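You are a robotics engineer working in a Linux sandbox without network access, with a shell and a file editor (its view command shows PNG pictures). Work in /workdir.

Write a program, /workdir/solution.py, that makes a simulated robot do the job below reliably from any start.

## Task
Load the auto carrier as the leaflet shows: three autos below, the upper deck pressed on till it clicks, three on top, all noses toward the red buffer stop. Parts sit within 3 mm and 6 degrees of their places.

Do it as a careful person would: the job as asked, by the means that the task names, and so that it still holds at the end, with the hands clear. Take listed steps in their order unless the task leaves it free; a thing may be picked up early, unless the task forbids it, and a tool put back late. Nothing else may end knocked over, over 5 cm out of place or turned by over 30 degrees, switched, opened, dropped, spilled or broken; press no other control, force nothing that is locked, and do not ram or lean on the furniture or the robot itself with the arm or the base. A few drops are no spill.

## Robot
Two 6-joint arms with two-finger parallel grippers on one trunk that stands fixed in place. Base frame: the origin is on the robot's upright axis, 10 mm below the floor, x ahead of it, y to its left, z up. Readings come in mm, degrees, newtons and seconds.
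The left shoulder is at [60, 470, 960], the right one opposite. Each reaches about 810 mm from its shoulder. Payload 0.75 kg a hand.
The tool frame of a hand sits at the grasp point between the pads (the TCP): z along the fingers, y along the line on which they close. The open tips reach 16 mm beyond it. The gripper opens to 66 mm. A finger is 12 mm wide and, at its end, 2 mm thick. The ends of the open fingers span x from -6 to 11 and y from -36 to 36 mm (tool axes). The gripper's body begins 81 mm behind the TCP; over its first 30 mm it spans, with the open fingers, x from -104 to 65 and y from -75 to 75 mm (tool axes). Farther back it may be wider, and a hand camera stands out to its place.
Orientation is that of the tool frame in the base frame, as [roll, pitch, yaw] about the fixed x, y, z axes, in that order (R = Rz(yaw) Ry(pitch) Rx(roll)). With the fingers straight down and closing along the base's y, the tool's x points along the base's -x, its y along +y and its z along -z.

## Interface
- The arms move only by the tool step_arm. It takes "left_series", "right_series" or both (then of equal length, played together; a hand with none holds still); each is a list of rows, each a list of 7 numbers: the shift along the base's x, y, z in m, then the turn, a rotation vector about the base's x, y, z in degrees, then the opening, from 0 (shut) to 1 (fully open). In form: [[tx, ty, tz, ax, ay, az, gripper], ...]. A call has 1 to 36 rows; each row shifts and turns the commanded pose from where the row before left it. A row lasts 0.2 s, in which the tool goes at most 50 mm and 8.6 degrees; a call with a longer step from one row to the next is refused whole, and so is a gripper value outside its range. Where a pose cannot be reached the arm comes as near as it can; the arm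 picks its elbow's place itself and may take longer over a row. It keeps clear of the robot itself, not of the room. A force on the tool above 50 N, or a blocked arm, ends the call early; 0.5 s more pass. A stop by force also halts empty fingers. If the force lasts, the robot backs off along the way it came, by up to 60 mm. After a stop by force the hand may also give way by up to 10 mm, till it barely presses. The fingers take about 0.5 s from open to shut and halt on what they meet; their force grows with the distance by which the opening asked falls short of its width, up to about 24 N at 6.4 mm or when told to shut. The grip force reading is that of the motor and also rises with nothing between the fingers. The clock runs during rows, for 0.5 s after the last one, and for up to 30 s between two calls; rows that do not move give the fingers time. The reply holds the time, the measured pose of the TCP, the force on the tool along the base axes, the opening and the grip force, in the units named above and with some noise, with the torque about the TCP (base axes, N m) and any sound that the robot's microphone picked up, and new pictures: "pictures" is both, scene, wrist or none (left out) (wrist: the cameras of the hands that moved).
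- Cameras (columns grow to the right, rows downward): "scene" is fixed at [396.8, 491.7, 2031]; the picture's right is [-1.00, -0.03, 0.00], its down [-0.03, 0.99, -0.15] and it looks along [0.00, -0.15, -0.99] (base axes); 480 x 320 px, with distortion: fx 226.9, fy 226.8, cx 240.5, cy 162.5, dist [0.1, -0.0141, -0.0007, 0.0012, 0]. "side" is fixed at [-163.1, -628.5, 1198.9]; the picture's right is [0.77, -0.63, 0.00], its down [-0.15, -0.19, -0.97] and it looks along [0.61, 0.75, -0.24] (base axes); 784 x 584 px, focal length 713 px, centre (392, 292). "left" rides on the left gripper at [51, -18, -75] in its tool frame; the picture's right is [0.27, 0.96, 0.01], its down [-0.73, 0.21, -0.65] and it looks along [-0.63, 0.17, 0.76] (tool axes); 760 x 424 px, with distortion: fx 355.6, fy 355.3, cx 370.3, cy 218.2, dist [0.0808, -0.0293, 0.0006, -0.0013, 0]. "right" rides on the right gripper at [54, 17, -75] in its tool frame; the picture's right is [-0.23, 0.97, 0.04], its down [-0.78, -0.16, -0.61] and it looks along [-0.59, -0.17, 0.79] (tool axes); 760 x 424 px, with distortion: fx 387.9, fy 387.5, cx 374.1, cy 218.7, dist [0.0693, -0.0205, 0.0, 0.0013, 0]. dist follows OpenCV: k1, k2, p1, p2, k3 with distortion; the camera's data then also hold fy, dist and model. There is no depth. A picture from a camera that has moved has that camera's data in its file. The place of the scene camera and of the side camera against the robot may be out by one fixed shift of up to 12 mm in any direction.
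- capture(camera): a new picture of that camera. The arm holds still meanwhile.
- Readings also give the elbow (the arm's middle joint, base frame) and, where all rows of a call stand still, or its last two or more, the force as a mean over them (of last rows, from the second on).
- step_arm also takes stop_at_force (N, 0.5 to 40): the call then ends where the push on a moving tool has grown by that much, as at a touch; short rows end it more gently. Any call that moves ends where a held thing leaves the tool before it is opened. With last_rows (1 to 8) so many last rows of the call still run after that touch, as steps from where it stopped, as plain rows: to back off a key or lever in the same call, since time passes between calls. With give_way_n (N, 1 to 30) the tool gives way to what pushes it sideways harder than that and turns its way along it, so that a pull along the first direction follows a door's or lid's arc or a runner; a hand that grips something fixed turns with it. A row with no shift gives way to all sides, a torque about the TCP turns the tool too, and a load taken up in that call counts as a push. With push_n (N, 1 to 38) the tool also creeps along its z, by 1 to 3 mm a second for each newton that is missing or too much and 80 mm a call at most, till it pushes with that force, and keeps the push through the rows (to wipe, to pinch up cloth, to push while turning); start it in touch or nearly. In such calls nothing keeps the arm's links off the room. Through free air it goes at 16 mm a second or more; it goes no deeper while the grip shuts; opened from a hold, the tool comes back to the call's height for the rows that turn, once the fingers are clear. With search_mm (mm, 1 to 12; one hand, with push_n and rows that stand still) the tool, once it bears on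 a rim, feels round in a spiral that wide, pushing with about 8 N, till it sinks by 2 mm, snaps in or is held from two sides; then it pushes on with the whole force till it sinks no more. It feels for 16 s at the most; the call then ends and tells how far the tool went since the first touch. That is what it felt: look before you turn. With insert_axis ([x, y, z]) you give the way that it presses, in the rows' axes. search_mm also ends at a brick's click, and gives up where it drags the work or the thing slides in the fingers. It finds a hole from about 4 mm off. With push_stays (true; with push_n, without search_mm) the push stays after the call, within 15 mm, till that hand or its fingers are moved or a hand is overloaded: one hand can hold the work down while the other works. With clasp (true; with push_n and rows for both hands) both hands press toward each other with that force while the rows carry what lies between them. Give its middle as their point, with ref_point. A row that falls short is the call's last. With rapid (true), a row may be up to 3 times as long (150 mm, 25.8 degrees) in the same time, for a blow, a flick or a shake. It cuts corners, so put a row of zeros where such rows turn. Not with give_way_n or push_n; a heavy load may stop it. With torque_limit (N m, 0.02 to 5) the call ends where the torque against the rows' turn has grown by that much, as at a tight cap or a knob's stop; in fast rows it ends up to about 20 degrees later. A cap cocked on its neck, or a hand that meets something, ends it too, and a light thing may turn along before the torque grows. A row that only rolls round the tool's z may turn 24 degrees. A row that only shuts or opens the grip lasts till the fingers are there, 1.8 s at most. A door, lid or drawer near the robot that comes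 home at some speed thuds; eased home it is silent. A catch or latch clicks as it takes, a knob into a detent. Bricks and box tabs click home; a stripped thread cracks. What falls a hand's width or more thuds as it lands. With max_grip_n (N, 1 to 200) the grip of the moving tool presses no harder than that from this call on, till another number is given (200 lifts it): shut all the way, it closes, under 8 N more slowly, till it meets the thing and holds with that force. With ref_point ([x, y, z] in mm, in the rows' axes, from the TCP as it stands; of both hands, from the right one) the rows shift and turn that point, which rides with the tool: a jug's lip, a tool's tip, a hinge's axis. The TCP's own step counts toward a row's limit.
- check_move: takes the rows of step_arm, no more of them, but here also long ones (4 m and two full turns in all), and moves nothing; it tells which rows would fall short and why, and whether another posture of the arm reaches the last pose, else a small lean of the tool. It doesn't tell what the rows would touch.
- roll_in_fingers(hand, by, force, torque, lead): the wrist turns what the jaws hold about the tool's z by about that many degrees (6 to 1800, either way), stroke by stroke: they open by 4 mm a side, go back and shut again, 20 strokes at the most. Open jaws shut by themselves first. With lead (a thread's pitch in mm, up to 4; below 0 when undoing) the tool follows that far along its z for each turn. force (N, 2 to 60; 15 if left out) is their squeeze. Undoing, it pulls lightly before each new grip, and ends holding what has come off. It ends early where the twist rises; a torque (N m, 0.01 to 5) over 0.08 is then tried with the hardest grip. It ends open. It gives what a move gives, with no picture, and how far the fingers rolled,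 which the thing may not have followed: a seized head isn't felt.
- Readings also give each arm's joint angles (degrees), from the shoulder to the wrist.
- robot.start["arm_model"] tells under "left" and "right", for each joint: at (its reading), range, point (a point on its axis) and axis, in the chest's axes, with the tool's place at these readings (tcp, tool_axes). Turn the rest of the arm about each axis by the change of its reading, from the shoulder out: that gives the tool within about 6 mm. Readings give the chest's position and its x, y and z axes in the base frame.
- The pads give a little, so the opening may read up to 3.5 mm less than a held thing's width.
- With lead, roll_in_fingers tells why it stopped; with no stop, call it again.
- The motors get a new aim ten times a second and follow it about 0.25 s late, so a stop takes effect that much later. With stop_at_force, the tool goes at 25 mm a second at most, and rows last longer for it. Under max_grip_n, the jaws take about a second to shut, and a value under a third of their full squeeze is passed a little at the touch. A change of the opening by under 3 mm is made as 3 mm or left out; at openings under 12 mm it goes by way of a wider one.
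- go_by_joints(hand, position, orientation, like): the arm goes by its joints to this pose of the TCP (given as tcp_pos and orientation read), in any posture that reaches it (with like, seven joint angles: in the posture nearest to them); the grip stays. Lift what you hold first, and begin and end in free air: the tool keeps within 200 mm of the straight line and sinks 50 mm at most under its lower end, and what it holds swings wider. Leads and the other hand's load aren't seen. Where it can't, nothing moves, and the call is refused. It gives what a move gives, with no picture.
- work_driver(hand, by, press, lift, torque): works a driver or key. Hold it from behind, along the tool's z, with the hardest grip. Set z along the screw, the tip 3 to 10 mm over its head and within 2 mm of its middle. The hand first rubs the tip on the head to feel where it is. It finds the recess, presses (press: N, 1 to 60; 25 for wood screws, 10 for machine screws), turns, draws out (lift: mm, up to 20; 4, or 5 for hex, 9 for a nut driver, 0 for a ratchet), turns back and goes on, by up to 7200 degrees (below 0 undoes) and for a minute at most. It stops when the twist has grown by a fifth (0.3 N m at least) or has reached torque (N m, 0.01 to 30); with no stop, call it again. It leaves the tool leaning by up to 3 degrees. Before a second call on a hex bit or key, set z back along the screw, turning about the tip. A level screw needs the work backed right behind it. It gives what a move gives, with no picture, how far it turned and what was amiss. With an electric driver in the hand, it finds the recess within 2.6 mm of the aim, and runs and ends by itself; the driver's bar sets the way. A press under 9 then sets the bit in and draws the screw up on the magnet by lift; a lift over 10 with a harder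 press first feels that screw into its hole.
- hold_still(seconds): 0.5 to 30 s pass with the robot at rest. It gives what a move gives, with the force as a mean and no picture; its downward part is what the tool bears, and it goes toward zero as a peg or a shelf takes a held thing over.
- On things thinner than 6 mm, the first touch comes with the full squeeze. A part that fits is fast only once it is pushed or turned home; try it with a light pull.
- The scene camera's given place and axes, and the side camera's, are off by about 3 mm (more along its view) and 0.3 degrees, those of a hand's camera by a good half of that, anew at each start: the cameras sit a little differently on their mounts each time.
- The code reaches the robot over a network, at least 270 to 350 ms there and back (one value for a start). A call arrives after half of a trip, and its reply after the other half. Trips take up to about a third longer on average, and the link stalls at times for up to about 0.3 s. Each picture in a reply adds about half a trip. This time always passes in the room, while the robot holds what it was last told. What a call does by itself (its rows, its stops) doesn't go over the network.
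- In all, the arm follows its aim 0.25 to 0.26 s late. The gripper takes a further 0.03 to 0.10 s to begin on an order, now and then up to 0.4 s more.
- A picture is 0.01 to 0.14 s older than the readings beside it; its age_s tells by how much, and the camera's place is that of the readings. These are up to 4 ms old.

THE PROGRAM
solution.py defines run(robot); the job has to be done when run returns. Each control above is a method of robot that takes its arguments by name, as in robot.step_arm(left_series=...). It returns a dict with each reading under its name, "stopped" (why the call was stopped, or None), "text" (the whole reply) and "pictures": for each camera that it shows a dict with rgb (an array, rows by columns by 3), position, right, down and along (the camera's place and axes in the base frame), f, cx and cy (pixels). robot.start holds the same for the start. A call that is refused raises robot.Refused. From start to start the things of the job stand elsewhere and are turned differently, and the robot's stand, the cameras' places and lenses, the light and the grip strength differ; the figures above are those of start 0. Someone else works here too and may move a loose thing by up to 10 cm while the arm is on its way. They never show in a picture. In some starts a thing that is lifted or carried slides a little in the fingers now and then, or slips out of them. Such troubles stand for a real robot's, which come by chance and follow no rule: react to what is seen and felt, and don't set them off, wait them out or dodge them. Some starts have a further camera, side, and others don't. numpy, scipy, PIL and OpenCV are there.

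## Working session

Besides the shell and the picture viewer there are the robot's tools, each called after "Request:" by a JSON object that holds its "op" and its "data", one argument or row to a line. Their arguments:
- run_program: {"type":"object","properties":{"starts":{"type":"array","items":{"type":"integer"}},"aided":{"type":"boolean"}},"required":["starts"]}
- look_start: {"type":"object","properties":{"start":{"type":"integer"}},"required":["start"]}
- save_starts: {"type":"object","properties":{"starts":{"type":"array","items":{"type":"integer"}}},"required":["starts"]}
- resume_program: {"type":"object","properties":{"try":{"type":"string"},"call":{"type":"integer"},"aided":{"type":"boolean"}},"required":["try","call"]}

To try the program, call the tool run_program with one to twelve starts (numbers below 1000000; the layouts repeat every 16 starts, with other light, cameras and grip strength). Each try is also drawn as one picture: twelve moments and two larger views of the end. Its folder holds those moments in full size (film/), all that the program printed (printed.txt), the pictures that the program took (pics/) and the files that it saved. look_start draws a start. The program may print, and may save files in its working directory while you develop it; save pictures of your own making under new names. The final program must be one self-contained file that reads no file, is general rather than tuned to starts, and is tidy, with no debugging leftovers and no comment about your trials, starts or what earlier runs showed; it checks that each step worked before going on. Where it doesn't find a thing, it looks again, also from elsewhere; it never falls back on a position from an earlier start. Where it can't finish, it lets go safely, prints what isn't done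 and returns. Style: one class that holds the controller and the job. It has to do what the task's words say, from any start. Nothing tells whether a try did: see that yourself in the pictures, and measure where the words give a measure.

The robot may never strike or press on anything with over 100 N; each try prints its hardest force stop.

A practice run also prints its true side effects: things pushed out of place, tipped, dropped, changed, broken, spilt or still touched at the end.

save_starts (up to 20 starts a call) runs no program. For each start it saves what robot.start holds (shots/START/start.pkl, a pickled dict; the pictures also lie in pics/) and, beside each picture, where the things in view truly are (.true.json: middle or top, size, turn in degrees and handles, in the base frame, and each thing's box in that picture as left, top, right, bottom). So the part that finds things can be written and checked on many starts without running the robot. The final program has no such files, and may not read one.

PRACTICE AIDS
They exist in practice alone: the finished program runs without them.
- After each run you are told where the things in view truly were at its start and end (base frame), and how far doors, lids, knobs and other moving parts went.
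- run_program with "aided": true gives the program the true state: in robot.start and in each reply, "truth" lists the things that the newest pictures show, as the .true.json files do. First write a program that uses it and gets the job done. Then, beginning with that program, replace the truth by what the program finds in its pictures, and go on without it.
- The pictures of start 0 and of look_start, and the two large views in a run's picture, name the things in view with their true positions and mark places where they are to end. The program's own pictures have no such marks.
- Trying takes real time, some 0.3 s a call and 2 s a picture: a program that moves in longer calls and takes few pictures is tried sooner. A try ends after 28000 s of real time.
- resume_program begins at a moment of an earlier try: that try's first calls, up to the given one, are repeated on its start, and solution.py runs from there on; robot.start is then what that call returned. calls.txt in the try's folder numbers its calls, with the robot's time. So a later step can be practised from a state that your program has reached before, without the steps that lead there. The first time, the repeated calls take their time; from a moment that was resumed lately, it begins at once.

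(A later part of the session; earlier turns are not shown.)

Request:
{"op": "run_program", "data": {
  "starts": [32,34,35,36,39,42],
  "aided": true
}}

```text
start 32: the program ran to its end; ended at 758 s after 219 calls; force stops 0; side effects: none; picture: runs/016_start32/film.png
truly, at the start (base frame, mm): auto carrier middle [455.0, 221.0, 833.0], turned -134.0 degrees; red model coupe middle [410.0, -77.0, 824.0], turned -50.0 degrees; teal model wagon middle [473.0, -16.0, 824.0], turned -115.0 degrees; yellow model pickup middle [403.0, -151.0, 824.0], turned 82.0 degrees; blue model van middle [441.0, -182.0, 824.0], turned 70.0 degrees; white model coupe middle [391.0, 33.0, 822.0], turned -70.0 degrees; orange model wagon middle [478.0, 52.0, 822.0], turned -48.0 degrees; upper deck middle [544.0, -156.0, 830.0], turned -71.0 degrees; board of autos middle [468.0, -82.0, 813.0], turned -81.0 degrees; sliding door of the long model boxcar middle [603.0, 300.0, 842.0], slid to 0.0 (shut 0.0, open 24.0); model auto transporter middle [681.0, -150.0, 910.0], turned -74.0 degrees; long model boxcar middle [619.0, 303.0, 838.0], turned -79.0 degrees
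truly, at the end (base frame, mm): auto carrier middle [455.0, 221.0, 833.0], turned -134.0 degrees; red model coupe middle [435.0, 116.0, 819.0], turned -140.0 degrees; teal model wagon middle [473.0, -16.0, 824.0], turned -115.0 degrees; yellow model pickup middle [403.0, -151.0, 824.0], turned 82.0 degrees; blue model van middle [441.0, -182.0, 824.0], turned 70.0 degrees; white model coupe middle [391.0, 33.0, 822.0], turned -70.0 degrees; orange model wagon middle [478.0, 52.0, 822.0], turned -48.0 degrees; upper deck middle [544.0, -156.0, 830.0], turned -71.0 degrees; board of autos middle [468.0, -82.0, 813.0], turned -81.0 degrees; sliding door of the long model boxcar middle [603.0, 300.0, 842.0], slid to 0.0 (shut 0.0, open 24.0); long model boxcar middle [619.0, 303.0, 838.0], turned -79.0 degrees; brake end truck of the long model boxcar middle [606.0, 365.0, 819.0], turned to 0.0 degrees (shut -15.0, open 15.0); model auto transporter middle [681.0, -150.0, 910.0], turned -74.0 degrees
truly, parts that move: sliding door of the long model boxcar slides from 0 (shut) to 24 (open) mm: 0 at the start, 0 to 0 on the way, 0 at the end; brake end truck of the long model boxcar turns from -15 (shut) to 15 (open) degrees: 0 at the start, 0 to 0 on the way, 0 at the end; plain end truck of the long model boxcar turns from -15 (shut) to 15 (open) degrees: 0 at the start, 0 to 0 on the way, 0 at the end; tweezer leg turns from 0 (shut) to 3 (open) degrees: -0 at the start, -0 to -0 on the way, -0 at the end
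Stopped, as the red coupe could not be put in its place. Not done: the autos below, the upper deck, the autos on top.
calls 219 pics 91 real 745 cpu 138

start 34: the program ran to its end; ended at 1025 s after 503 calls; force stops 0; side effects: none; picture: runs/016_start34/film.png
truly, at the start (base frame, mm): auto carrier middle [468.0, 168.0, 822.0], turned -94.0 degrees; red model coupe middle [519.0, -277.0, 816.0], turned 179.0 degrees; orange model wagon middle [510.0, -186.0, 816.0], turned 113.0 degrees; yellow model pickup middle [460.0, -230.0, 816.0], turned 111.0 degrees; blue model van middle [439.0, -89.0, 816.0], turned 43.0 degrees; white model coupe middle [501.0, -71.0, 816.0], turned 129.0 degrees; teal model wagon middle [449.0, -159.0, 816.0], turned 37.0 degrees; upper deck middle [572.0, -147.0, 821.0], turned 100.0 degrees; board of autos middle [511.0, -157.0, 805.0], turned -80.0 degrees; sliding door of the long model boxcar middle [639.0, 190.0, 834.0], slid to -0.0 (shut 0.0, open 24.0); long model boxcar middle [654.0, 193.0, 830.0], turned -79.0 degrees; plain end truck of the long model boxcar middle [667.0, 131.0, 811.0], turned to 0.0 degrees (shut -15.0, open 15.0); brake end truck of the long model boxcar middle [642.0, 255.0, 811.0], turned to -0.0 degrees (shut -15.0, open 15.0); roofwalk model boxcar middle [693.0, 185.0, 831.0], turned -79.0 degrees; heavily chipped model boxcar middle [730.0, 193.0, 829.0], turned -79.0 degrees
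truly, at the end (base frame, mm): auto carrier middle [467.0, 167.0, 822.0], turned -94.0 degrees; red model coupe middle [473.0, 241.0, 846.0], turned -94.0 degrees; orange model wagon middle [468.0, 167.0, 846.0], turned -94.0 degrees; yellow model pickup middle [462.0, 94.0, 846.0], turned -94.0 degrees; blue model van middle [473.0, 241.0, 869.0], turned -94.0 degrees; white model coupe middle [467.0, 168.0, 869.0], turned -94.0 degrees; teal model wagon middle [462.0, 94.0, 869.0], turned -94.0 degrees; upper deck middle [467.0, 167.0, 851.0], turned 86.0 degrees; board of autos middle [511.0, -158.0, 805.0], turned -81.0 degrees; auto carrier leaflet middle [377.0, 598.0, 931.0], turned -80.0 degrees
truly, parts that move: sliding door of the long model boxcar slides from 0 (shut) to 24 (open) mm: -0 at the start, -0 to -0 on the way, -0 at the end; plain end truck of the long model boxcar turns from -15 (shut) to 15 (open) degrees: 0 at the start, 0 to 0 on the way, 0 at the end; brake end truck of the long model boxcar turns from -15 (shut) to 15 (open) degrees: -0 at the start, -0 to -0 on the way, -0 at the end; tweezer leg turns from 0 (shut) to 3 (open) degrees: -0 at the start, -0 to -0 on the way, -0 at the end; outer plain end wheelset of the long model boxcar turns from 0 (shut) to 360 (open) degrees: 0 at the start, 0 to 0 on the way, 0 at the end; outer brake end wheelset of the long model boxcar turns from 0 (shut) to 360 (open) degrees: 0 at the start, 0 to 0 on the way, 0 at the end; inner brake end wheelset of the long model boxcar turns from 0 (shut) to 360 (open) degrees: 0 at the start, 0 to 0 on the way, 0 at the end; inner plain end wheelset of the long model boxcar turns from 0 (shut) to 360 (open) degrees: 0 at the start, 0 to 0 on the way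, 0 at the end
The carrier is loaded.
calls 503 pics 136 real 1200 cpu 130

start 35: the program ran to its end; ended at 781 s after 318 calls; force stops 0; side effects: carrier deck is still touched; picture: runs/016_start35/film.png
truly, at the start (base frame, mm): auto carrier middle [518.0, 285.0, 813.0], turned -75.0 degrees; red model coupe middle [480.0, 1.0, 807.0], turned -75.0 degrees; teal model wagon middle [489.0, -140.0, 807.0], turned -83.0 degrees; yellow model pickup middle [566.0, -90.0, 807.0], turned 6.0 degrees; blue model van middle [484.0, -66.0, 807.0], turned -32.0 degrees; white model coupe middle [544.0, -194.0, 807.0], turned -177.0 degrees; orange model wagon middle [529.0, -30.0, 807.0], turned 98.0 degrees; upper deck middle [625.0, -61.0, 812.0], turned 99.0 degrees; board of autos middle [558.0, -93.0, 796.0], turned -86.0 degrees; sliding door of the long model boxcar middle [656.0, 280.0, 826.0], slid to -0.0 (shut 0.0, open 25.0); long model boxcar middle [672.0, 284.0, 823.0], turned -75.0 degrees; plain end truck of the long model boxcar middle [689.0, 220.0, 803.0], turned to 0.0 degrees (shut -15.0, open 15.0)
truly, at the end (base frame, mm): auto carrier middle [515.0, 285.0, 813.0], turned -72.0 degrees; red model coupe middle [493.0, 353.0, 836.0], turned -72.0 degrees; teal model wagon middle [515.0, 285.0, 836.0], turned -73.0 degrees; yellow model pickup middle [536.0, 216.0, 836.0], turned -73.0 degrees; blue model van middle [484.0, -66.0, 807.0], turned -32.0 degrees; white model coupe middle [544.0, -194.0, 807.0], turned -177.0 degrees; orange model wagon middle [529.0, -30.0, 807.0], turned 98.0 degrees; upper deck middle [576.0, 299.0, 878.0], turned 107.0 degrees; sliding door of the long model boxcar middle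 [656.0, 280.0, 826.0], slid to -0.0 (shut 0.0, open 25.0); long model boxcar middle [672.0, 284.0, 823.0], turned -75.0 degrees; roofwalk model boxcar middle [711.0, 279.0, 822.0], turned -76.0 degrees; plain end truck of the long model boxcar middle [689.0, 220.0, 803.0], turned to 0.0 degrees (shut -15.0, open 15.0); paint-stained mixing cup middle [724.0, 388.0, 813.0], turned -76.0 degrees; heavily chipped model boxcar middle [748.0, 289.0, 822.0], turned -76.0 degrees; green craft mat middle [758.0, 297.0, 795.0], turned -76.0 degrees; lightly chipped model boxcar middle [786.0, 298.0, 822.0], turned -78.0 degrees
truly, parts that move: sliding door of the long model boxcar slides from 0 (shut) to 25 (open) mm: -0 at the start, -0 to -0 on the way, -0 at the end; plain end truck of the long model boxcar turns from -15 (shut) to 15 (open) degrees: 0 at the start, 0 to 0 on the way, 0 at the end; brake end truck of the long model boxcar turns from -15 (shut) to 15 (open) degrees: 0 at the start, 0 to 0 on the way, 0 at the end; tweezer leg turns from 0 (shut) to 3 (open) degrees: -0 at the start, -0 to -0 on the way, -0 at the end; outer plain end wheelset of the long model boxcar turns from 0 (shut) to 360 (open) degrees: 0 at the start, 0 to 0 on the way, 0 at the end; outer brake end wheelset of the long model boxcar turns from 0 (shut) to 360 (open) degrees: 0 at the start, 0 to 0 on the way, 0 at the end; inner brake end wheelset of the long model boxcar turns from 0 (shut) to 360 (open) degrees: 0.1 at the start, 0.1 to 0.1 on the way, 0.1 at the end; inner plain end wheelset of the long model boxcar turns from 0 (shut) to 360 (open) degrees: 0 at the start, 0 to 0 on the way, 0 at the end
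Stopped, as the deck could not be put in its place. Not done: the upper deck, the autos on top.
calls 318 pics 101 real 977 cpu 128

start 36: the program ran to its end; ended at 928 s after 480 calls; force stops 0; side effects: none; picture: runs/016_start36/film.png
truly, at the start (base frame, mm): auto carrier middle [413.0, 278.0, 811.0], turned 162.0 degrees; red model coupe middle [386.0, -163.0, 806.0], turned -83.0 degrees; orange model wagon middle [400.0, 33.0, 806.0], turned -80.0 degrees; yellow model pickup middle [341.0, 44.0, 806.0], turned -132.0 degrees; blue model van middle [304.0, -140.0, 806.0], turned 121.0 degrees; white model coupe middle [323.0, -41.0, 806.0], turned -127.0 degrees; teal model wagon middle [386.0, -56.0, 806.0], turned -49.0 degrees; upper deck middle [453.0, -78.0, 810.0], turned 78.0 degrees; board of autos middle [390.0, -80.0, 795.0], turned -101.0 degrees; tweezer leg middle [564.0, -67.0, 797.0], turned to -0.0 degrees (shut 0.0, open 3.0); steel tweezers middle [571.0, -65.0, 794.0], turned -159.0 degrees; model auto transporter middle [585.0, -264.0, 885.0], turned -85.0 degrees; sliding door of the long model boxcar middle [595.0, 336.0, 826.0], slid to -0.0 (shut 0.0, open 26.0); long model boxcar middle [611.0, 335.0, 822.0], turned -93.0 degrees; painting stand middle [585.0, -264.0, 849.0], turned -85.0 degrees; plain end truck of the long model boxcar middle [608.0, 268.0, 802.0], turned to 0.0 degrees (shut -15.0, open 15.0)
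truly, at the end (base frame, mm): auto carrier middle [411.0, 277.0, 811.0], turned 161.0 degrees; red model coupe middle [474.0, 255.0, 834.0], turned 161.0 degrees; orange model wagon middle [410.0, 277.0, 833.0], turned 161.0 degrees; yellow model pickup middle [347.0, 298.0, 833.0], turned 162.0 degrees; blue model van middle [474.0, 255.0, 855.0], turned 162.0 degrees; white model coupe middle [410.0, 277.0, 854.0], turned 162.0 degrees; teal model wagon middle [347.0, 298.0, 854.0], turned 161.0 degrees; upper deck middle [411.0, 277.0, 838.0], turned 161.0 degrees; model auto transporter middle [585.0, -264.0, 885.0], turned -85.0 degrees; board of autos middle [390.0, -80.0, 795.0], turned -101.0 degrees; painting stand middle [585.0, -264.0, 849.0], turned -85.0 degrees; sliding door of the long model boxcar middle [595.0, 335.0, 826.0], slid to 0.0 (shut 0.0, open 26.0); long model boxcar middle [612.0, 334.0, 822.0], turned -93.0 degrees; auto carrier leaflet middle [418.0, 652.0, 915.0], turned -89.0 degrees; plain end truck of the long model boxcar middle [608.0, 268.0, 802.0], turned to -0.0 degrees (shut -15.0, open 15.0)
truly, parts that move: tweezer leg turns from 0 (shut) to 3 (open) degrees: -0 at the start, -0 to -0 on the way, -0 at the end; sliding door of the long model boxcar slides from 0 (shut) to 26 (open) mm: -0 at the start, -0 to -0 on the way, 0 at the end; plain end truck of the long model boxcar turns from -15 (shut) to 15 (open) degrees: 0 at the start, 0 to 0 on the way, -0 at the end; brake end truck of the long model boxcar turns from -15 (shut) to 15 (open) degrees: 0 at the start, 0 to 0 on the way, -0 at the end; outer plain end wheelset of the long model boxcar turns from 0 (shut) to 360 (open) degrees: 0 at the start, 0 to 0.1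 on the way, 0.1 at the end; inner plain end wheelset of the long model boxcar turns from 0 (shut) to 360 (open) degrees: 0 at the start, 0 to 0.1 on the way, 0.1 at the end; inner brake end wheelset of the long model boxcar turns from 0 (shut) to 360 (open) degrees: 0 at the start, 0 to 0.1 on the way, 0.1 at the end; outer brake end wheelset of the long model boxcar turns from 0 (shut) to 360 (open) degrees: 0 at the start, 0 to 0.1 on the way, 0.1 at the end
The carrier is loaded.
calls 480 pics 140 real 1139 cpu 143

start 39: the program ran to its end; ended at 1072 s after 409 calls; force stops 0; side effects: none; picture: runs/016_start39/film.png
truly, at the start (base frame, mm): auto carrier middle [447.0, 225.0, 815.0], turned 107.0 degrees; red model coupe middle [465.0, -250.0, 809.0], turned -124.0 degrees; orange model wagon middle [405.0, -58.0, 809.0], turned -69.0 degrees; yellow model pickup middle [464.0, -49.0, 809.0], turned 91.0 degrees; blue model van middle [473.0, -153.0, 809.0], turned -89.0 degrees; white model coupe middle [400.0, -228.0, 809.0], turned 130.0 degrees; teal model wagon middle [420.0, -135.0, 809.0], turned -82.0 degrees; upper deck middle [543.0, -175.0, 814.0], turned 104.0 degrees; board of autos middle [474.0, -145.0, 798.0], turned -87.0 degrees; sliding door of the long model boxcar middle [608.0, 191.0, 827.0], slid to 0.0 (shut 0.0, open 25.0); long model boxcar middle [624.0, 193.0, 823.0], turned -82.0 degrees; brake end truck of the long model boxcar middle [615.0, 256.0, 804.0], turned to -0.0 degrees (shut -15.0, open 15.0); plain end truck of the long model boxcar middle [633.0, 130.0, 804.0], turned to 0.0 degrees (shut -15.0, open 15.0); model auto transporter middle [686.0, -279.0, 896.0], turned -123.0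 degrees; tweezer leg middle [671.0, -123.0, 800.0], turned to -0.0 degrees (shut 0.0, open 3.0); roofwalk model boxcar middle [663.0, 183.0, 824.0], turned -82.0 degrees
truly, at the end (base frame, mm): auto carrier middle [446.0, 225.0, 815.0], turned 107.0 degrees; red model coupe middle [467.0, 156.0, 838.0], turned 107.0 degrees; orange model wagon middle [446.0, 225.0, 838.0], turned 108.0 degrees; yellow model pickup middle [424.0, 294.0, 838.0], turned 107.0 degrees; blue model van middle [370.0, 112.0, 803.0], turned -153.0 degrees; white model coupe middle [400.0, -228.0, 809.0], turned 130.0 degrees; teal model wagon middle [420.0, -135.0, 809.0], turned -82.0 degrees; upper deck middle [446.0, 225.0, 843.0], turned -73.0 degrees; board of autos middle [474.0, -145.0, 798.0], turned -87.0 degrees; auto carrier leaflet middle [382.0, 613.0, 917.0], turned -76.0 degrees; model auto transporter middle [686.0, -279.0, 896.0], turned -123.0 degrees; sliding door of the long model boxcar middle [608.0, 191.0, 827.0], slid to 0.0 (shut 0.0, open 25.0)
truly, parts that move: sliding door of the long model boxcar slides from 0 (shut) to 25 (open) mm: 0 at the start, 0 to 0 on the way, 0 at the end; brake end truck of the long model boxcar turns from -15 (shut) to 15 (open) degrees: -0 at the start, -0 to -0 on the way, -0 at the end; plain end truck of the long model boxcar turns from -15 (shut) to 15 (open) degrees: 0 at the start, 0 to 0 on the way, 0 at the end; tweezer leg turns from 0 (shut) to 3 (open) degrees: -0 at the start, -0 to -0 on the way, -0 at the end; inner brake end wheelset of the long model boxcar turns from 0 (shut) to 360 (open) degrees: 0 at the start, 0 to 0 on the way, 0 at the end; outer brake end wheelset of the long model boxcar turns from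 0 (shut) to 360 (open) degrees: 0 at the start, 0 to 0 on the way, 0 at the end; inner plain end wheelset of the long model boxcar turns from 0 (shut) to 360 (open) degrees: 0 at the start, 0 to 0 on the way, 0 at the end; outer plain end wheelset of the long model boxcar turns from 0 (shut) to 360 (open) degrees: 0 at the start, 0 to 0 on the way, 0 at the end
Stopped, as the blue van could not be put in its place. Not done: the autos on top.
calls 409 pics 141 real 1195 cpu 143

start 42: the program ran to its end; ended at 1247 s after 484 calls; force stops 0; side effects: auto white was dropped, not set down; picture: runs/016_start42/film.png
truly, at the start (base frame, mm): auto carrier middle [501.0, 160.0, 822.0], turned 38.0 degrees; red model coupe middle [470.0, -294.0, 815.0], turned -31.0 degrees; orange model wagon middle [466.0, -203.0, 815.0], turned 110.0 degrees; yellow model pickup middle [534.0, -268.0, 815.0], turned -89.0 degrees; blue model van middle [476.0, -75.0, 815.0], turned 133.0 degrees; white model coupe middle [525.0, -145.0, 815.0], turned -73.0 degrees; teal model wagon middle [438.0, -116.0, 815.0], turned -61.0 degrees; upper deck middle [578.0, -192.0, 820.0], turned 93.0 degrees
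truly, at the end (base frame, mm): auto carrier middle [502.0, 160.0, 822.0], turned 38.0 degrees; red model coupe middle [445.0, 115.0, 845.0], turned 38.0 degrees; orange model wagon middle [502.0, 159.0, 846.0], turned 39.0 degrees; yellow model pickup middle [558.0, 204.0, 846.0], turned 38.0 degrees; blue model van middle [445.0, 116.0, 867.0], turned 38.0 degrees; white model coupe middle [457.0, -70.0, 818.0], turned -122.0 degrees; teal model wagon middle [438.0, -116.0, 815.0], turned -61.0 degrees; upper deck middle [502.0, 159.0, 850.0], turned -142.0 degrees; auto carrier leaflet middle [413.0, 558.0, 928.0], turned -81.0 degrees; board of autos middle [524.0, -175.0, 804.0], turned -82.0 degrees
truly, parts that move: sliding door of the long model boxcar slides from 0 (shut) to 25 (open) mm: -0 at the start, -0 to -0 on the way, 0 at the end; brake end truck of the long model boxcar turns from -15 (shut) to 15 (open) degrees: -0 at the start, -0 to -0 on the way, 0 at the end; plain end truck of the long model boxcar turns from -15 (shut) to 15 (open) degrees: 0 at the start, 0 to 0 on the way, 0 at the end; tweezer leg turns from 0 (shut) to 3 (open) degrees: -0 at the start, -0 to -0 on the way, -0 at the end; outer plain end wheelset of the long model boxcar turns from 0 (shut) to 360 (open) degrees: 0 at the start, 0 to 0.1 on the way, 0.1 at the end; inner plain end wheelset of the long model boxcar turns from 0 (shut) to 360 (open) degrees: 0 at the start, 0 to 0.1 on the way, 0.1 at the end; outer brake end wheelset of the long model boxcar turns from 0 (shut) to 360 (open) degrees: 0 at the start, 0 to 0.2 on the way, 0.2 at the end
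Stopped, as the white coupe could not be put in its place. Not done: the autos on top.
calls 484 pics 158 real 1365 cpu 188
```

```bash
cd /workdir && ls && ls runs | tail -20 && wc -l dev/*.py && cat dev/job.py
```

```text
dev
exp
pics
runs
shots
solution.py
start0
tools
view
009_start0
009_start6
010_start0
010_start1
010_start6
011_start0
011_start1
011_start3
012_start0
012_start1
012_start3
013_start1
014_start1
015_start0
016_start32
016_start34
016_start35
016_start36
016_start39
016_start42
  186 dev/arms.py
   94 dev/geom.py
  845 dev/job.py
  107 dev/leaflet.py
   89 dev/models.py
  271 dev/vision.py
 1592 total
from arms import *
# ---- BEGIN
# --------------------------------------------------------------- the job

FOOT = {"carrier": 33.0, "deck": 5.5}
GRIP_FORCE = 18
NUDGED = (3, 3, 0.7, 0.4, 0.4, 1.5)
PARKED = {"left": hand_pose((290, 300, 1100), -20), "right": hand_pose((290, -320, 1040), 20)}
LEAFLET_VIEWS = [hand_pose((x, y, 1100), yaw, lean) for x, y, yaw, lean in (
    (290, 400, 50, -15), (270, 470, 35, -20), (280, 400, 75, -15), (240, 460, 60, -20),
    (280, 530, 10, -18), (330, 430, 25, -15), (300, 340, 55, -20))]
CLUTTER = shape([("white", [(x, y - back, z) for x, y in ends
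                            for back, z in ((0, 0), (0, 60), (28, 128), (240, 128), (240, 0))])
                 for ends in (((-200, -60), (200, -60)), ((-230, 10), (-100, -75)))])


class AutoLoader:
    """Drives both arms, keeps track of the parts and loads the carrier."""

    def __init__(self, robot):
        self.robot = robot
        self.left, self.right = self.arms = [new_arm(hand, robot.start) for hand in ("left", "right")]
        self.left.other, self.right.other = self.right, self.left
        self.scale = 1.0
        self.table = 800.0
        self.things = {}
        self.stays = []
        self.last_seen = {}
        self.loaded = {}
        self.clicked = False
        self.fixtures = {}
        self.page = None
        self.ground = None
        self.take_readings(robot.start)

    # ------------------------------------------------------------ moving

    def take_readings(self, reply):
        for arm in self.arms:
            arm.joints = backward(arm, read_pose(reply, arm.hand), np.array(reply[arm.hand + "_joint angles"])[JOINTS])
            arm.width = reply[arm.hand + "_gripper_width"]
        self.clicked |= any(sound in str(reply.get("heard")) for sound in ("snap", "click"))
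        for line in reply["text"].splitlines():  #DEV
            if not line.startswith(("left", "right", "chest", "time_s", "stopped")): note("text", line[:200])  #DEV

    def tool(self, arm):
        return forward(arm, arm.joints + arm.offsets)[0]

    def send(self, arm, steps, **options):
        """Run these shifts and turns of the command, up to a stop."""
        rows = []
        for step in steps:
            parts = 1 + int(max(norm(step[:3]) / 48, norm(step[3:]) / 8.5))
            rows += [[*(step[:3] / parts / 1000).tolist(), *(step[3:] / parts).tolist(),
                      float(arm.opening / OPEN)]] * parts
        for first in range(0, len(rows), 36):
            reply = self.robot.step_arm(**{arm.hand + "_series": rows[first:first + 36]}, **options)
            self.take_readings(reply)
            if reply["stopped"]:
                note("stopped", reply["stopped"])  #DEV
                arm.command = command_for(arm, arm.joints, 0)
                arm.play_doubt[:6, :6] += np.diag(np.square([5, 5, 8, 1, 1, 1]))
                break
        if arm.held:
            self.put(arm.held, self.tool(arm) @ arm.hold)
            if arm.width < 8:
                name, arm.held = arm.held, None
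                self.last_seen[name][2, 3] = self.rest_height(name) + 35
                del self.things[name]
                raise RuntimeError(f"the {title(name)} has slipped out of the fingers")
        return reply

    def drive(self, arm, *goals, pace=35, free=True, **options):
        """Take the tool through these true poses, leading each joint by its sag and dead band."""
        way = [arm.joints + arm.offsets]
        for goal in goals:
            before = way[-1]
            joints = posture(arm, goal)
            if joints is None:
                raise RuntimeError(f"the {arm.hand} arm does not reach {goal[:3, 3].round()}")
            way += between(arm, before, joints, pace)
        steps = []
        for a, b in zip(way, way[1:]):
            command = command_for(arm, b - arm.offsets, np.clip((b - a) / 0.1, -1, 1))
            steps.append(gap(arm.command, command))
            arm.command = command
        reply = self.send(arm, steps + [np.zeros(6)], **options)
        if free and not reply["stopped"]:
            went = arm.joints + arm.offsets - before
            sure = len(goals) == 1 or np.abs(way[-1] - before) > 0.7
            learn_play(arm, np.clip(went / 0.1, -1, 1) * sure, np.abs(way[-1] - way[0])[1:5].max())
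        note("drive", arm.hand, len(steps), goals[-1][:3, 3], "err", gap(goals[-1], self.tool(arm)))  #DEV
        return reply

    def settle(self, arm, goal, tolerance):
        """Bring the tool to within a tolerance (along and about its axes) of a goal close by."""
        for attempt in range(8):
            self.drive(arm, goal, pace=12)
            miss = twist(inv(goal) @ self.tool(arm))
            if norm(miss[:3]) > 9:
                raise RuntimeError(f"something holds the {arm.hand} hand back")
            if np.all(np.abs(miss) < np.multiply(tolerance, 1 + attempt / 6)):
                return

    def relax(self, arm):
        """Stop pressing on whatever the tool touches."""
        command = command_for(arm, arm.joints, 0)
        step, arm.command = gap(arm.command, command), command
        self.send(arm, [step / 2] * 2)

    def set_opening(self, arm, opening):
        arm.opening = opening
        self.send(arm, [np.zeros(6)] * (3 if opening else 6), max_grip_n=GRIP_FORCE)

    def bulk(self, name):
        return bulk(name, round(self.scale, 2))

    def room(self, body, T, spared, margin=0):
        """How far a body at pose T is from the fixtures and, less a margin, from all parts but one."""
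        gaps = [distance(body, T, *fixture) for fixture in self.fixtures.values()]
        gaps += [distance(body, T, self.bulk(name), thing.pose) - margin
                 for name, thing in self.things.items() if name != spared]
        return min(gaps, default=np.inf)

    def apart(self, arm, hand, T):
        """How far an arm's hand at pose T is from the other hand."""
        return distance(hand, T, bulk("hand", OPEN), self.tool(arm.other))

    def passable(self, arm, route):
        """Whether the hand and its load keep clear of everything on the way through these poses."""
        postures = [posture(arm, T) for T in route]
        if any(joints is None for joints in postures):
            return False
        hand = bulk("hand", round(max(arm.width, arm.opening)))
        for first, last in zip(postures, postures[1:]):
            for joints in between(arm, first, last, 25):
                T = forward(arm, joints)[0]
                if (self.room(hand, T, arm.held, 15) < 0
                        or arm.held and self.room(self.bulk(arm.held), T @ arm.hold, arm.held, 15) < 0
                        or self.apart(arm, hand, T) < 12):
                    return False
        return True

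    def travel(self, arm, goal):
        """Go up, across and down to a goal, by the lowest free way."""
        arm.parked = False
        here = self.tool(arm)
        for height in (50, 70, 90, 115, 150, 200, 250, 300):
            first, last = (raised(arm, T, self.table + height) for T in (here, goal))
            hub = (330, arm.points[1, 1] / 4, max(first[2, 3], last[2, 3]))
            for stops in ([], [(first[:3, 3], last)], [(last[:3, 3], first)], [(hub, first), (hub, last)]):
                route = [first, *(raised(arm, shift(*place) @ scaled(T, 0), 0) for place, T in stops), last]
                if self.passable(arm, route):
                    if self.drive(arm, *route, goal)["stopped"]:
                        raise RuntimeError(f"the {arm.hand} arm was stopped on its way")
                    return
        raise RuntimeError(f"the {arm.hand} hand has no free way")

    def park(self, arm):
        if not arm.parked and not arm.held:
            self.travel(arm, PARKED[arm.hand])
            arm.parked = True

    # ------------------------------------------------------------ seeing

    def snap(self, arm):
        """A new picture from a hand camera, with the fingers masked out."""
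        picture = self.robot.capture(camera=arm.hand)["pictures"][arm.hand]
        arm.joints = backward(arm, camera_pose(picture) @ inv(arm.mount), arm.joints)
        view = develop(picture)
        view.arm, view.joints = arm, arm.joints
        view.pose, tool, _ = true_camera(arm, arm.joints)
        view.clear &= 1 - outline(view, fingers(arm.width), inv(view.pose) @ tool, 7)
        view.clear[:8] = 0
        view.fits = []  #DEV
        shot(view)  #DEV
        return view

    def in_view(self, view, T):
        """A pose in the base frame as one in the camera's frame and in the parts' nominal size."""
        return scaled(inv(view.pose) @ T, 1 / self.scale)

    def rest_height(self, name):
        return self.table + FOOT.get(name, 5.0) * self.scale

    def riders(self, name, T):
        """The poses of the parts that are loaded on one at pose T."""
        return {rider: T @ seat for rider, (base, seat) in self.loaded.items() if base == name}

    def unhidden(self, view, name, T):
        """The pixels in which neither the fingers nor the other parts hide a part at pose T."""
        clear = view.clear.copy()
        own = outline(view, BODIES[name], self.in_view(view, T))
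        poses = {other: thing.pose for other, thing in self.things.items() if other != name}
        for other, U in (poses | self.riders(name, T)).items():
            U = self.in_view(view, U)
            if U[2, 3] < 20:
                continue
            cover = outline(view, BODIES[other], U, 3)
            rows, columns = (a[::1 + len(a) // 100] for a in np.nonzero(own & cover))
            if len(rows):
                mine = cast(BODIES[name], *rays_through(view, self.in_view(view, T), columns, rows))[0]
                theirs = cast(BODIES[other], *rays_through(view, U, columns, rows))[0]
                both = np.isfinite(mine + theirs)
                if 2 * (theirs < mine)[both].sum() > both.sum():
                    clear &= 1 - cover
        return clear

    def match(self, view, name, guess, doubt, clear, slack):
        """Fit a part to the picture from a guess that may be some slack (mm) off, and rate the fit."""
        guess = self.in_view(view, guess)
        reach = int(np.clip(slack * view.K[0, 0] / norm(guess[:3, 3]), 5, 26))
        found = fit(view, BODIES[name], guess, doubt, clear, (reach, reach // 2 + 2, 4, 3))
        found.paint = agreement(view, BODIES[name], found.pose, clear)
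        found.shown = showing(view, BODIES[name], found.pose)
        found.score = found.share * found.paint * min(found.count / 50, 1)
        found.merit = found.score * found.count ** 0.5
        return found

    def search(self, view, name, radius):
        """Fits of a part at its likeliest poses around the place where it was last seen."""
        last, eye = self.last_seen[name], view.pose[:3, 3]
        guesses = likely_poses(view, BODIES[name], last[:3, 3], radius, self.scale, 4)
        if abs(last[2, 3] - self.rest_height(name)) > 10:
            guesses += likely_poses(view, BODIES[name], np.append(last[:2, 3], self.rest_height(name)), radius, self.scale, 4)
        if name in AUTOS:
            guesses = [guess @ turn(z=flip) for guess in guesses for flip in (0, 180)]
            return [self.match(view, name, guess, (6, 6, 12, 6, 6, 8), view.clear, 6) for guess in guesses]
        guesses = [shift(*nearer * (eye - guess[:3, 3])) @ facing(guess, last)
                   for guess in guesses for nearer in (-0.06, 0, 0.06)]

        def fitted(guess):
            return self.match(view, name, guess, (12, 12, 15, 5, 5, 5), self.unhidden(view, name, guess), 10)

        fits = sorted(map(fitted, guesses), key=lambda found: -found.merit)
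        return fits + [fitted(view.pose @ scaled(found.pose @ shift(bay), self.scale)) for found in fits[:1] for bay in BAYS]

    def sight(self, view, name, radius=0):
        """A part's pose by this picture, or None. With a radius, it is also sought that far from where it was."""
        thing, fits = self.things.get(name), []
        if thing and showing(view, BODIES[name], self.in_view(view, thing.pose)) > (0.4 if name in AUTOS else 0.15):
            if self.ground is None:
                doubt, slack = (12, 12, 12, 4, 4, 4), 10
            else:
                doubt, slack = ((3, 3, 2, 4, 4, 4) if name in AUTOS else (2, 2, 2, 1, 1, 1.5)), 4
            mix_ups = [turn(z=180)] if name in AUTOS else [shift(bay * self.scale) for bay in BAYS if bay]
            guesses = [thing.pose] + [thing.pose @ mix_up for mix_up in mix_ups if radius]
            fits = [self.match(view, name, T, doubt, self.unhidden(view, name, T), slack) for T in guesses]
            fits[0].merit *= 1.1
        if radius and not (fits and fits[0].score > 0.42):
            fits += [found for found in self.search(view, name, radius) if found.shown > 0.55]
        found = max(fits, key=lambda found: found.merit, default=None)
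        if found: note("  see", name, len(fits), "%.2f %.2f %d" % (found.share, found.paint, found.count), gap(thing.pose, view.pose @ scaled(found.pose, self.scale)) if thing else "new")  #DEV
        if found: view.fits.append(found)  #DEV
        if found is None or found.score < 0.25:
            return None
        self.enter(view, name, found)
        return view.pose @ scaled(found.pose, self.scale)

    def put(self, name, T, doubt=(100,) * 6):
        """Note that a part has come to a new pose, give or take a doubt along and about the base's axes."""
        grounded = self.ground is None or abs(T[2, 3] - self.rest_height(name)) < 8 and tilt(T) < 4
        self.things[name] = Record(name=name, pose=T, anchor=T, doubt=np.array(doubt), sightings=[], grounded=grounded)
        self.last_seen[name] = T.copy()
        for rider, U in self.riders(name, T).items():
            self.put(rider, U, NUDGED)

    def enter(self, view, name, found):
        """Add a fit to the sightings of a part. If it does not agree with them, the part has moved."""
        wobble = inv(axes(found.pose)) @ lever(found.pose[:3, 3]) * np.repeat([0.3, 0.2], 3)
        spread = (12 if name == "carrier" else 3) * inv(found.info + 1e-3 * np.eye(6)) + wobble @ wobble.T
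        sighting = Record(arm=view.arm, joints=view.joints, eye=view.pose[:3, 3], pose=found.pose,
                          weight=np.linalg.cholesky(inv(spread)).T, misfit=0.0)
        T = view.pose @ scaled(found.pose, self.scale)
        if name not in self.things or np.abs(gap(self.things[name].pose, T)).max() > (60 if self.ground is None else 8):
            self.put(name, T)
< truncated lines 315-570 >
...   footprint = np.zeros((41, 41), np.uint8)
            cv2.fillConvexPoly(footprint, np.int32(cv2.boxPoints(((20, 20), (34, 22), yaw)).round()), 1)
            costs = 25 * cv2.dilate(rough, footprint)[::6, ::6] + (norm(grid[::6, ::6] - middle) / 150) ** 2
            spots += [(cost, place, yaw) for cost, place in zip(costs.flat, grid[::6, ::6].reshape(-1, 3))]
        return sorted(spots, key=lambda spot: spot[0])

    def plan_relay(self, arm, name, target):
        """How an arm can put an auto on a spot from which the left one can load it."""
        spots = self.free_spots(arm, name)
        takes, gives = self.takes(arm, name), self.plan(self.left, name, self.grips(name), [target], span=5)
        best, limit, tried = [], 80, []
        for cost, place, yaw in spots:
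            if not (takes and gives) or cost > min(limit, 30) or len(tried) > (15 if best else 80):
                break
            spot = pose(place, (0, 0, yaw))
            if any(norm(gap(spot, T)) < 28 for T in tried) or self.room(self.bulk(name), spot, name) < 16:
                continue
            tried.append(spot)
            for T in (spot, spot @ turn(z=180)):
                for second in self.plan(self.left, name, gives, [T], gives[0].cost + 4):
                    extra = cost + 2 * second.cost
                    for first in self.plan(arm, name, takes, [T], limit - extra):
                        best, limit = [first], first.cost + extra
                        note("  relay", len(tried), T[:2, 3], heading(T), cost, second.cost, first.cost)  #DEV
        return best

    def plan_handover(self):
        """How the right arm can take the deck by one end and hold it out to the left one."""
        source = self.things["deck"].pose
        end = -np.sign(source[1, 0])
        grips = [job for job in self.grips("deck", [70 * end], range(-35, 36, 5)) if -end * job.grip[0, 2] > 0.3]
        takes = self.takes(self.right, "deck", grips)
        for height in (45, 60, 80):
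            spots = [pose((x, y, self.table + height), (0, 0, -90 * end)) for x in (400, 440) for y in (0, 30)]
            spots = [spot for spot in spots if self.room(self.bulk("deck"), spot, "deck") > 18]
            if jobs := self.plan(self.right, "deck", takes, spots):
                return jobs
        return []

    # ---------------------------------------------------------- handling

    def pick(self, arm, name, job):
        """Take hold of a part as planned, looking at it again on the way down."""
        note("pick", arm.hand, name, job.cost, "roll", np.degrees(job.grip[2, 1]), job.roll, tips(job.grip), "lean", np.degrees(np.arcsin(job.grip[2, 0])), job.opening)  #DEV

        def above(T, height):
            return shift(z=height) @ T @ job.grip

        def look_again(T, radius, slack):
            if self.sight(self.snap(arm), name, radius) is None:
                del self.things[name]
            elif np.abs(gap(T, self.things[name].pose)).max() < slack:
                return self.things[name].pose
            raise RuntimeError(f"the {title(name)} is not where it was")

        self.park(arm.other)
        self.open_wide(arm)
        self.travel(arm, above(job.poses[0], 45))
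        T = look_again(job.poses[0], 150, 20)
        arm.opening = job.opening
        self.drive(arm, above(T, 22), pace=12)
        T = look_again(T, 70, 8)
        self.drive(arm, above(T, 6), pace=12)
        self.settle(arm, above(T, 0), (2, 1.2, 1.3, 1.5, 2, 1.5))
        arm.hold = inv(self.tool(arm)) @ T
        arm.hold[1, 3] -= apply(arm.hold, tips(job.grip))[1]
        self.set_opening(arm, 0)
        note("gripped", arm.width, self.width(name), tips(inv(arm.hold)))  #DEV
        if not -6 < arm.width - self.width(name) < 1:
            self.set_opening(arm, min(max(arm.width + 8, job.opening), OPEN))
            raise RuntimeError(f"the fingers missed the {title(name)}")
        arm.held = name
        self.loaded.pop(name, None)
        if arm.other.held:
            self.let_go(arm.other)
            self.park(arm.other)

    def check_hold(self, view):
        """Measure how the part sits in the fingers."""
        arm = view.arm
        T = true_camera(arm, view.joints)[1] @ arm.hold
        fits = [self.match(view, arm.held, T, (3, 1, 2, 3, 5, 2), view.clear, 3)]
        if fits[0].score < 0.35:
            fits += [self.match(view, arm.held, T @ pose((x, 0, z), (0, pitch, 0)), (5, 1, 3, 3, 8, 2), view.clear, 5)
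                     for x, z, pitch in product((-8, 0, 8), (0, -3), (-12, 0, 12))]
        found = max(fits, key=lambda found: found.merit)
        view.fits.append(found)  #DEV
        change = inv(T) @ view.pose @ scaled(found.pose, self.scale)
        note("  hold", len(fits), "%.2f %.2f %d" % (found.share, found.paint, found.count), twist(change))  #DEV
        if found.score > 0.2:
            arm.hold = arm.hold @ change
            self.put(arm.held, T @ change)

    def let_go(self, arm):
        """Release the held part where it rests, and rise clear of it."""
        self.relax(arm)
        name, arm.held = arm.held, None
        self.set_opening(arm, self.width(name) + 13)
        self.drive(arm, raised(arm, self.tool(arm), tips(self.tool(arm))[2] + 32), pace=10)

    def set_down(self, arm, spot, roll=0):
        """Put the held part on the table or the board, feeling for the ground."""
        name = arm.held

        def above(height):
            return shift(z=self.table + height - spot[2, 3]) @ spot @ turn(x=roll) @ inv(arm.hold)

        self.travel(arm, above(32))
        self.check_hold(self.snap(arm))
        self.drive(arm, above(13), pace=12)
        for height in (3, -3):
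            self.drive(arm, above(height), pace=4, free=False)
            if gap(above(height), self.tool(arm))[2] > 2.2:
                break
        self.let_go(arm)
        self.inspect(self.glance(arm), name)

    def hold_out(self, arm, spot, roll):
        """Bring the held part to a pose in the air."""
        self.travel(arm, spot @ turn(x=roll) @ inv(arm.hold))
        self.check_hold(self.snap(arm))
        self.drive(arm, spot @ turn(x=roll) @ inv(arm.hold), pace=12)

    def inspect(self, view, *names):
        """Find these parts again after they have been touched."""
        for name in names:
            if self.sight(view, name, 130) is None:
                self.things.pop(name, None)
                raise RuntimeError(f"the {title(name)} is not where it was put")

    def glance(self, arm):
        """A picture of what the hand has just released."""
        arm.opening = OPEN
        self.drive(arm, raised(arm, self.tool(arm), tips(self.tool(arm))[2] + 21))
        return self.snap(arm)

    def overview(self, base):
        """A picture of the whole carrier, aslant from one flank."""
        T = self.things[base].pose
        return self.look(self.left, T[:3, 3], 230, [], heading(T) + np.array([-105, -90, -75, 75, 90, 105]), (-5, 5))

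    def place(self, arm, base, seat, roll):
        """Lower the held part into its seat, given in the frame of its base, and release it."""
        name = arm.held

        def above(B, height):
            return shift(z=height + abs(np.radians(roll)) * self.width(name) / 2) @ B @ seat @ turn(x=roll) @ inv(arm.hold)

        def look_again(known=None):
            view = self.snap(arm)
            self.check_hold(view)
            B = known if name == "deck" and known is not None else self.sight(view, base)
            if B is None:
                del self.things[base]
                raise RuntimeError(f"the {base} is not where it was")
            return B

        def miss(B):
            ends = np.array([(side * (17 if name in AUTOS else 108) * self.scale, 0, 0) for side in (1, -1)])
            off = apply(inv(B @ seat) @ self.tool(arm) @ arm.hold, ends) - ends
            note("  miss", off.ravel())  #DEV
            return np.abs(off[:, :2]).max(0)

        B = self.things[base].pose
        self.travel(arm, above(B, 30) if name in AUTOS else raised(arm, above(B, 40) @ shift(y=-62), 0))
        B = look_again()
        self.drive(arm, above(B, 28), above(B, 13), pace=12)
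        for attempt in range(6):
            self.settle(arm, above(B, 7), (1, 0.6, 1.5, 1, 1, 0.6))
            B = look_again(B)
            if np.any(miss(B) > np.multiply((1.5, 0.9), 1 + attempt / 5)) and attempt < 5:
                continue
            self.drive(arm, above(B, 1 if name in AUTOS else 2.5), pace=4, free=False)
            if np.all(miss(B) < (2.2, 1.8)) or self.clicked and name == "deck":
                break
        self.let_go(arm)
        self.put(base, self.things[base].pose, NUDGED)
        self.inspect(self.glance(arm) if name in AUTOS else self.overview(base), name, base)

    def press_deck(self):
        """Push on the middle of the deck with shut fingers, harder and harder, till it clicks."""
        arm, deck = self.left, self.things["deck"].pose
        ways = [Record(cost=(lean / 3) ** 2, grip=hand_pose((0, 0, DECK_FLOOR * self.scale), flip, lean), opening=0, poses=[])
                for flip in (0, 180) for lean in range(-15, 16, 5)]
        for way in self.plan(arm, "deck", ways, [deck]):
            touch = deck @ way.grip
            arm.opening = 0
            self.travel(arm, shift(z=25) @ touch)
            self.settle(arm, shift(z=7) @ touch, (3, 2, 3, 3, 3, 3))
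            for force in (8, 16, 23, 30, 35, 38):
                self.send(arm, [np.zeros(6)] * 10, push_n=force)
                note("push", force, gap(touch, self.tool(arm)))  #DEV
                if self.clicked:
                    break
            arm.command = arm.command @ shift(z=7 + force)
            arm.play_doubt[:3, :3] += 10 ** 2 * np.eye(3)
            self.drive(arm, shift(z=30) @ touch, pace=8)

    # ------------------------------------------------------------- steps

    def seated(self, name, base, seat):
        """Whether a part was seen in its seat. One picture tells depth poorly, so height counts for little."""
        thing, target = self.things[name], self.things[base].pose @ seat
        if name == "deck":
            target = facing(target, thing.pose)
        if not thing.sightings or abs(thing.pose[2, 3] - target[2, 3]) > 7:
            return False
        off = twist(inv(target) @ slid(thing.pose, thing.sightings[-1].eye, target[2, 3]))
        if norm(off[:3]) < 30: note("seated?", name, off, thing.pose[2, 3] - target[2, 3])  #DEV
        return np.all(np.abs(off) < ((2.2, 1.7, 9, 5, 3.5, 3.5) if name in AUTOS else (2, 1.5, 9, 4, 1.5, 0.7)))

    def advance(self, name, base, seat):
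        """Take a part one stage nearer to its seat. The left arm loads; the right one brings things to it."""
        left, right = self.arms
        source, target = self.things[name].pose, self.things[base].pose @ seat
        direct, detour = [], []
        if right.held not in AUTOS:
            targets = [target] if name in AUTOS else [target, target @ turn(z=180)]
            direct = self.plan(left, name, self.takes(left, name), targets)
        helper = left if left.held or source[1, 3] > 60 and not right.held else right
        if not direct or direct[0].cost > 5 and helper is right and not right.held:
            if name in AUTOS:
                detour = self.plan_relay(helper, name, target)
            elif not left.held:
                helper, detour = right, self.plan_handover()
        if not direct + detour:
            raise RuntimeError(f"there is no way to take the {title(name)}")
        arm, job = (helper, detour[0]) if detour else (left, direct[0])
        if not arm.held:
            self.pick(arm, name, job)
        if not detour:
            self.place(arm, base, seat @ inv(target) @ job.poses[1], job.roll)
        elif name in AUTOS:
            self.set_down(arm, job.poses[1], job.roll)
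        else:
            self.hold_out(arm, job.poses[1], job.roll)

    def persist(self, step, tries, failure):
        """Repeat a step till it reports that its aim is reached, whatever setbacks come between."""
        for _ in range(tries):
            try:
                if step():
                    return
            except RuntimeError as setback:
                note("SETBACK", setback)  #DEV
                print(f"Setback: {setback}.")
        raise TimeoutError(failure)

    def load(self, name, base, seat):
        """Bring a part into its seat, from wherever it is."""
        def step():
            self.locate(base)
            self.locate(name)
            return name == "deck" and self.clicked or self.seated(name, base, seat) or self.advance(name, base, seat)

        self.persist(step, 14, f"the {title(name)} could not be put in its place")
        self.loaded[name] = base, seat

    def load_level(self, names, base, floor):
        """Load three autos, and see that all three are still in their bays."""
        seats = {name: scaled(shift(bay, 0, floor), self.scale) for name, bay in zip(names, BAYS)}

        def step():
            for name in names:
                if name not in self.loaded or name not in self.things:
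                    self.load(name, base, seats[name])
            self.locate(base)
            self.inspect(self.overview(base), base, *names)
            astray = [self.loaded.pop(name) for name in names if not self.seated(name, base, seats[name])]
            return not astray

        self.persist(step, 5, f"the autos do not stay in their bays on the {base}")

    def fit_deck(self):
        """Set the deck into its sockets and press it home."""
        def step():
            self.load("deck", "carrier", np.eye(4))
            del self.loaded["deck"]
            self.press_deck()
            carrier = self.things["carrier"].pose
            self.put("carrier", carrier, NUDGED)
            self.put("deck", carrier, NUDGED if self.clicked else (5,) * 6)
            self.inspect(self.overview("carrier"), "deck", "carrier")
            if not self.clicked:
                self.advance("deck", "carrier", np.eye(4))
            return self.clicked

        self.clicked = False
        self.persist(step, 5, "the deck does not click into place")

    def work(self):
        steps = ["the autos below", "the upper deck", "the autos on top"]
        try:
            order = self.read_leaflet()
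            self.survey_table()
            self.load_level(order[:3], "carrier", 0)
            steps.pop(0)
            self.fit_deck()
            steps.pop(0)
            self.load_level(order[3:], "deck", DECK_FLOOR)
            print("The carrier is loaded.")
        except (RuntimeError, TimeoutError, self.robot.Refused) as failure:
            print(f"Stopped, as {failure}. Not done: {', '.join(steps)}.")
        for arm in self.arms:
            self.withdraw(arm)

    def withdraw(self, arm):
        """Put down whatever the hand still holds, and take it clear."""
        self.open_wide(arm)
        self.park(arm)


def run(robot):
    AutoLoader(robot).work()
```

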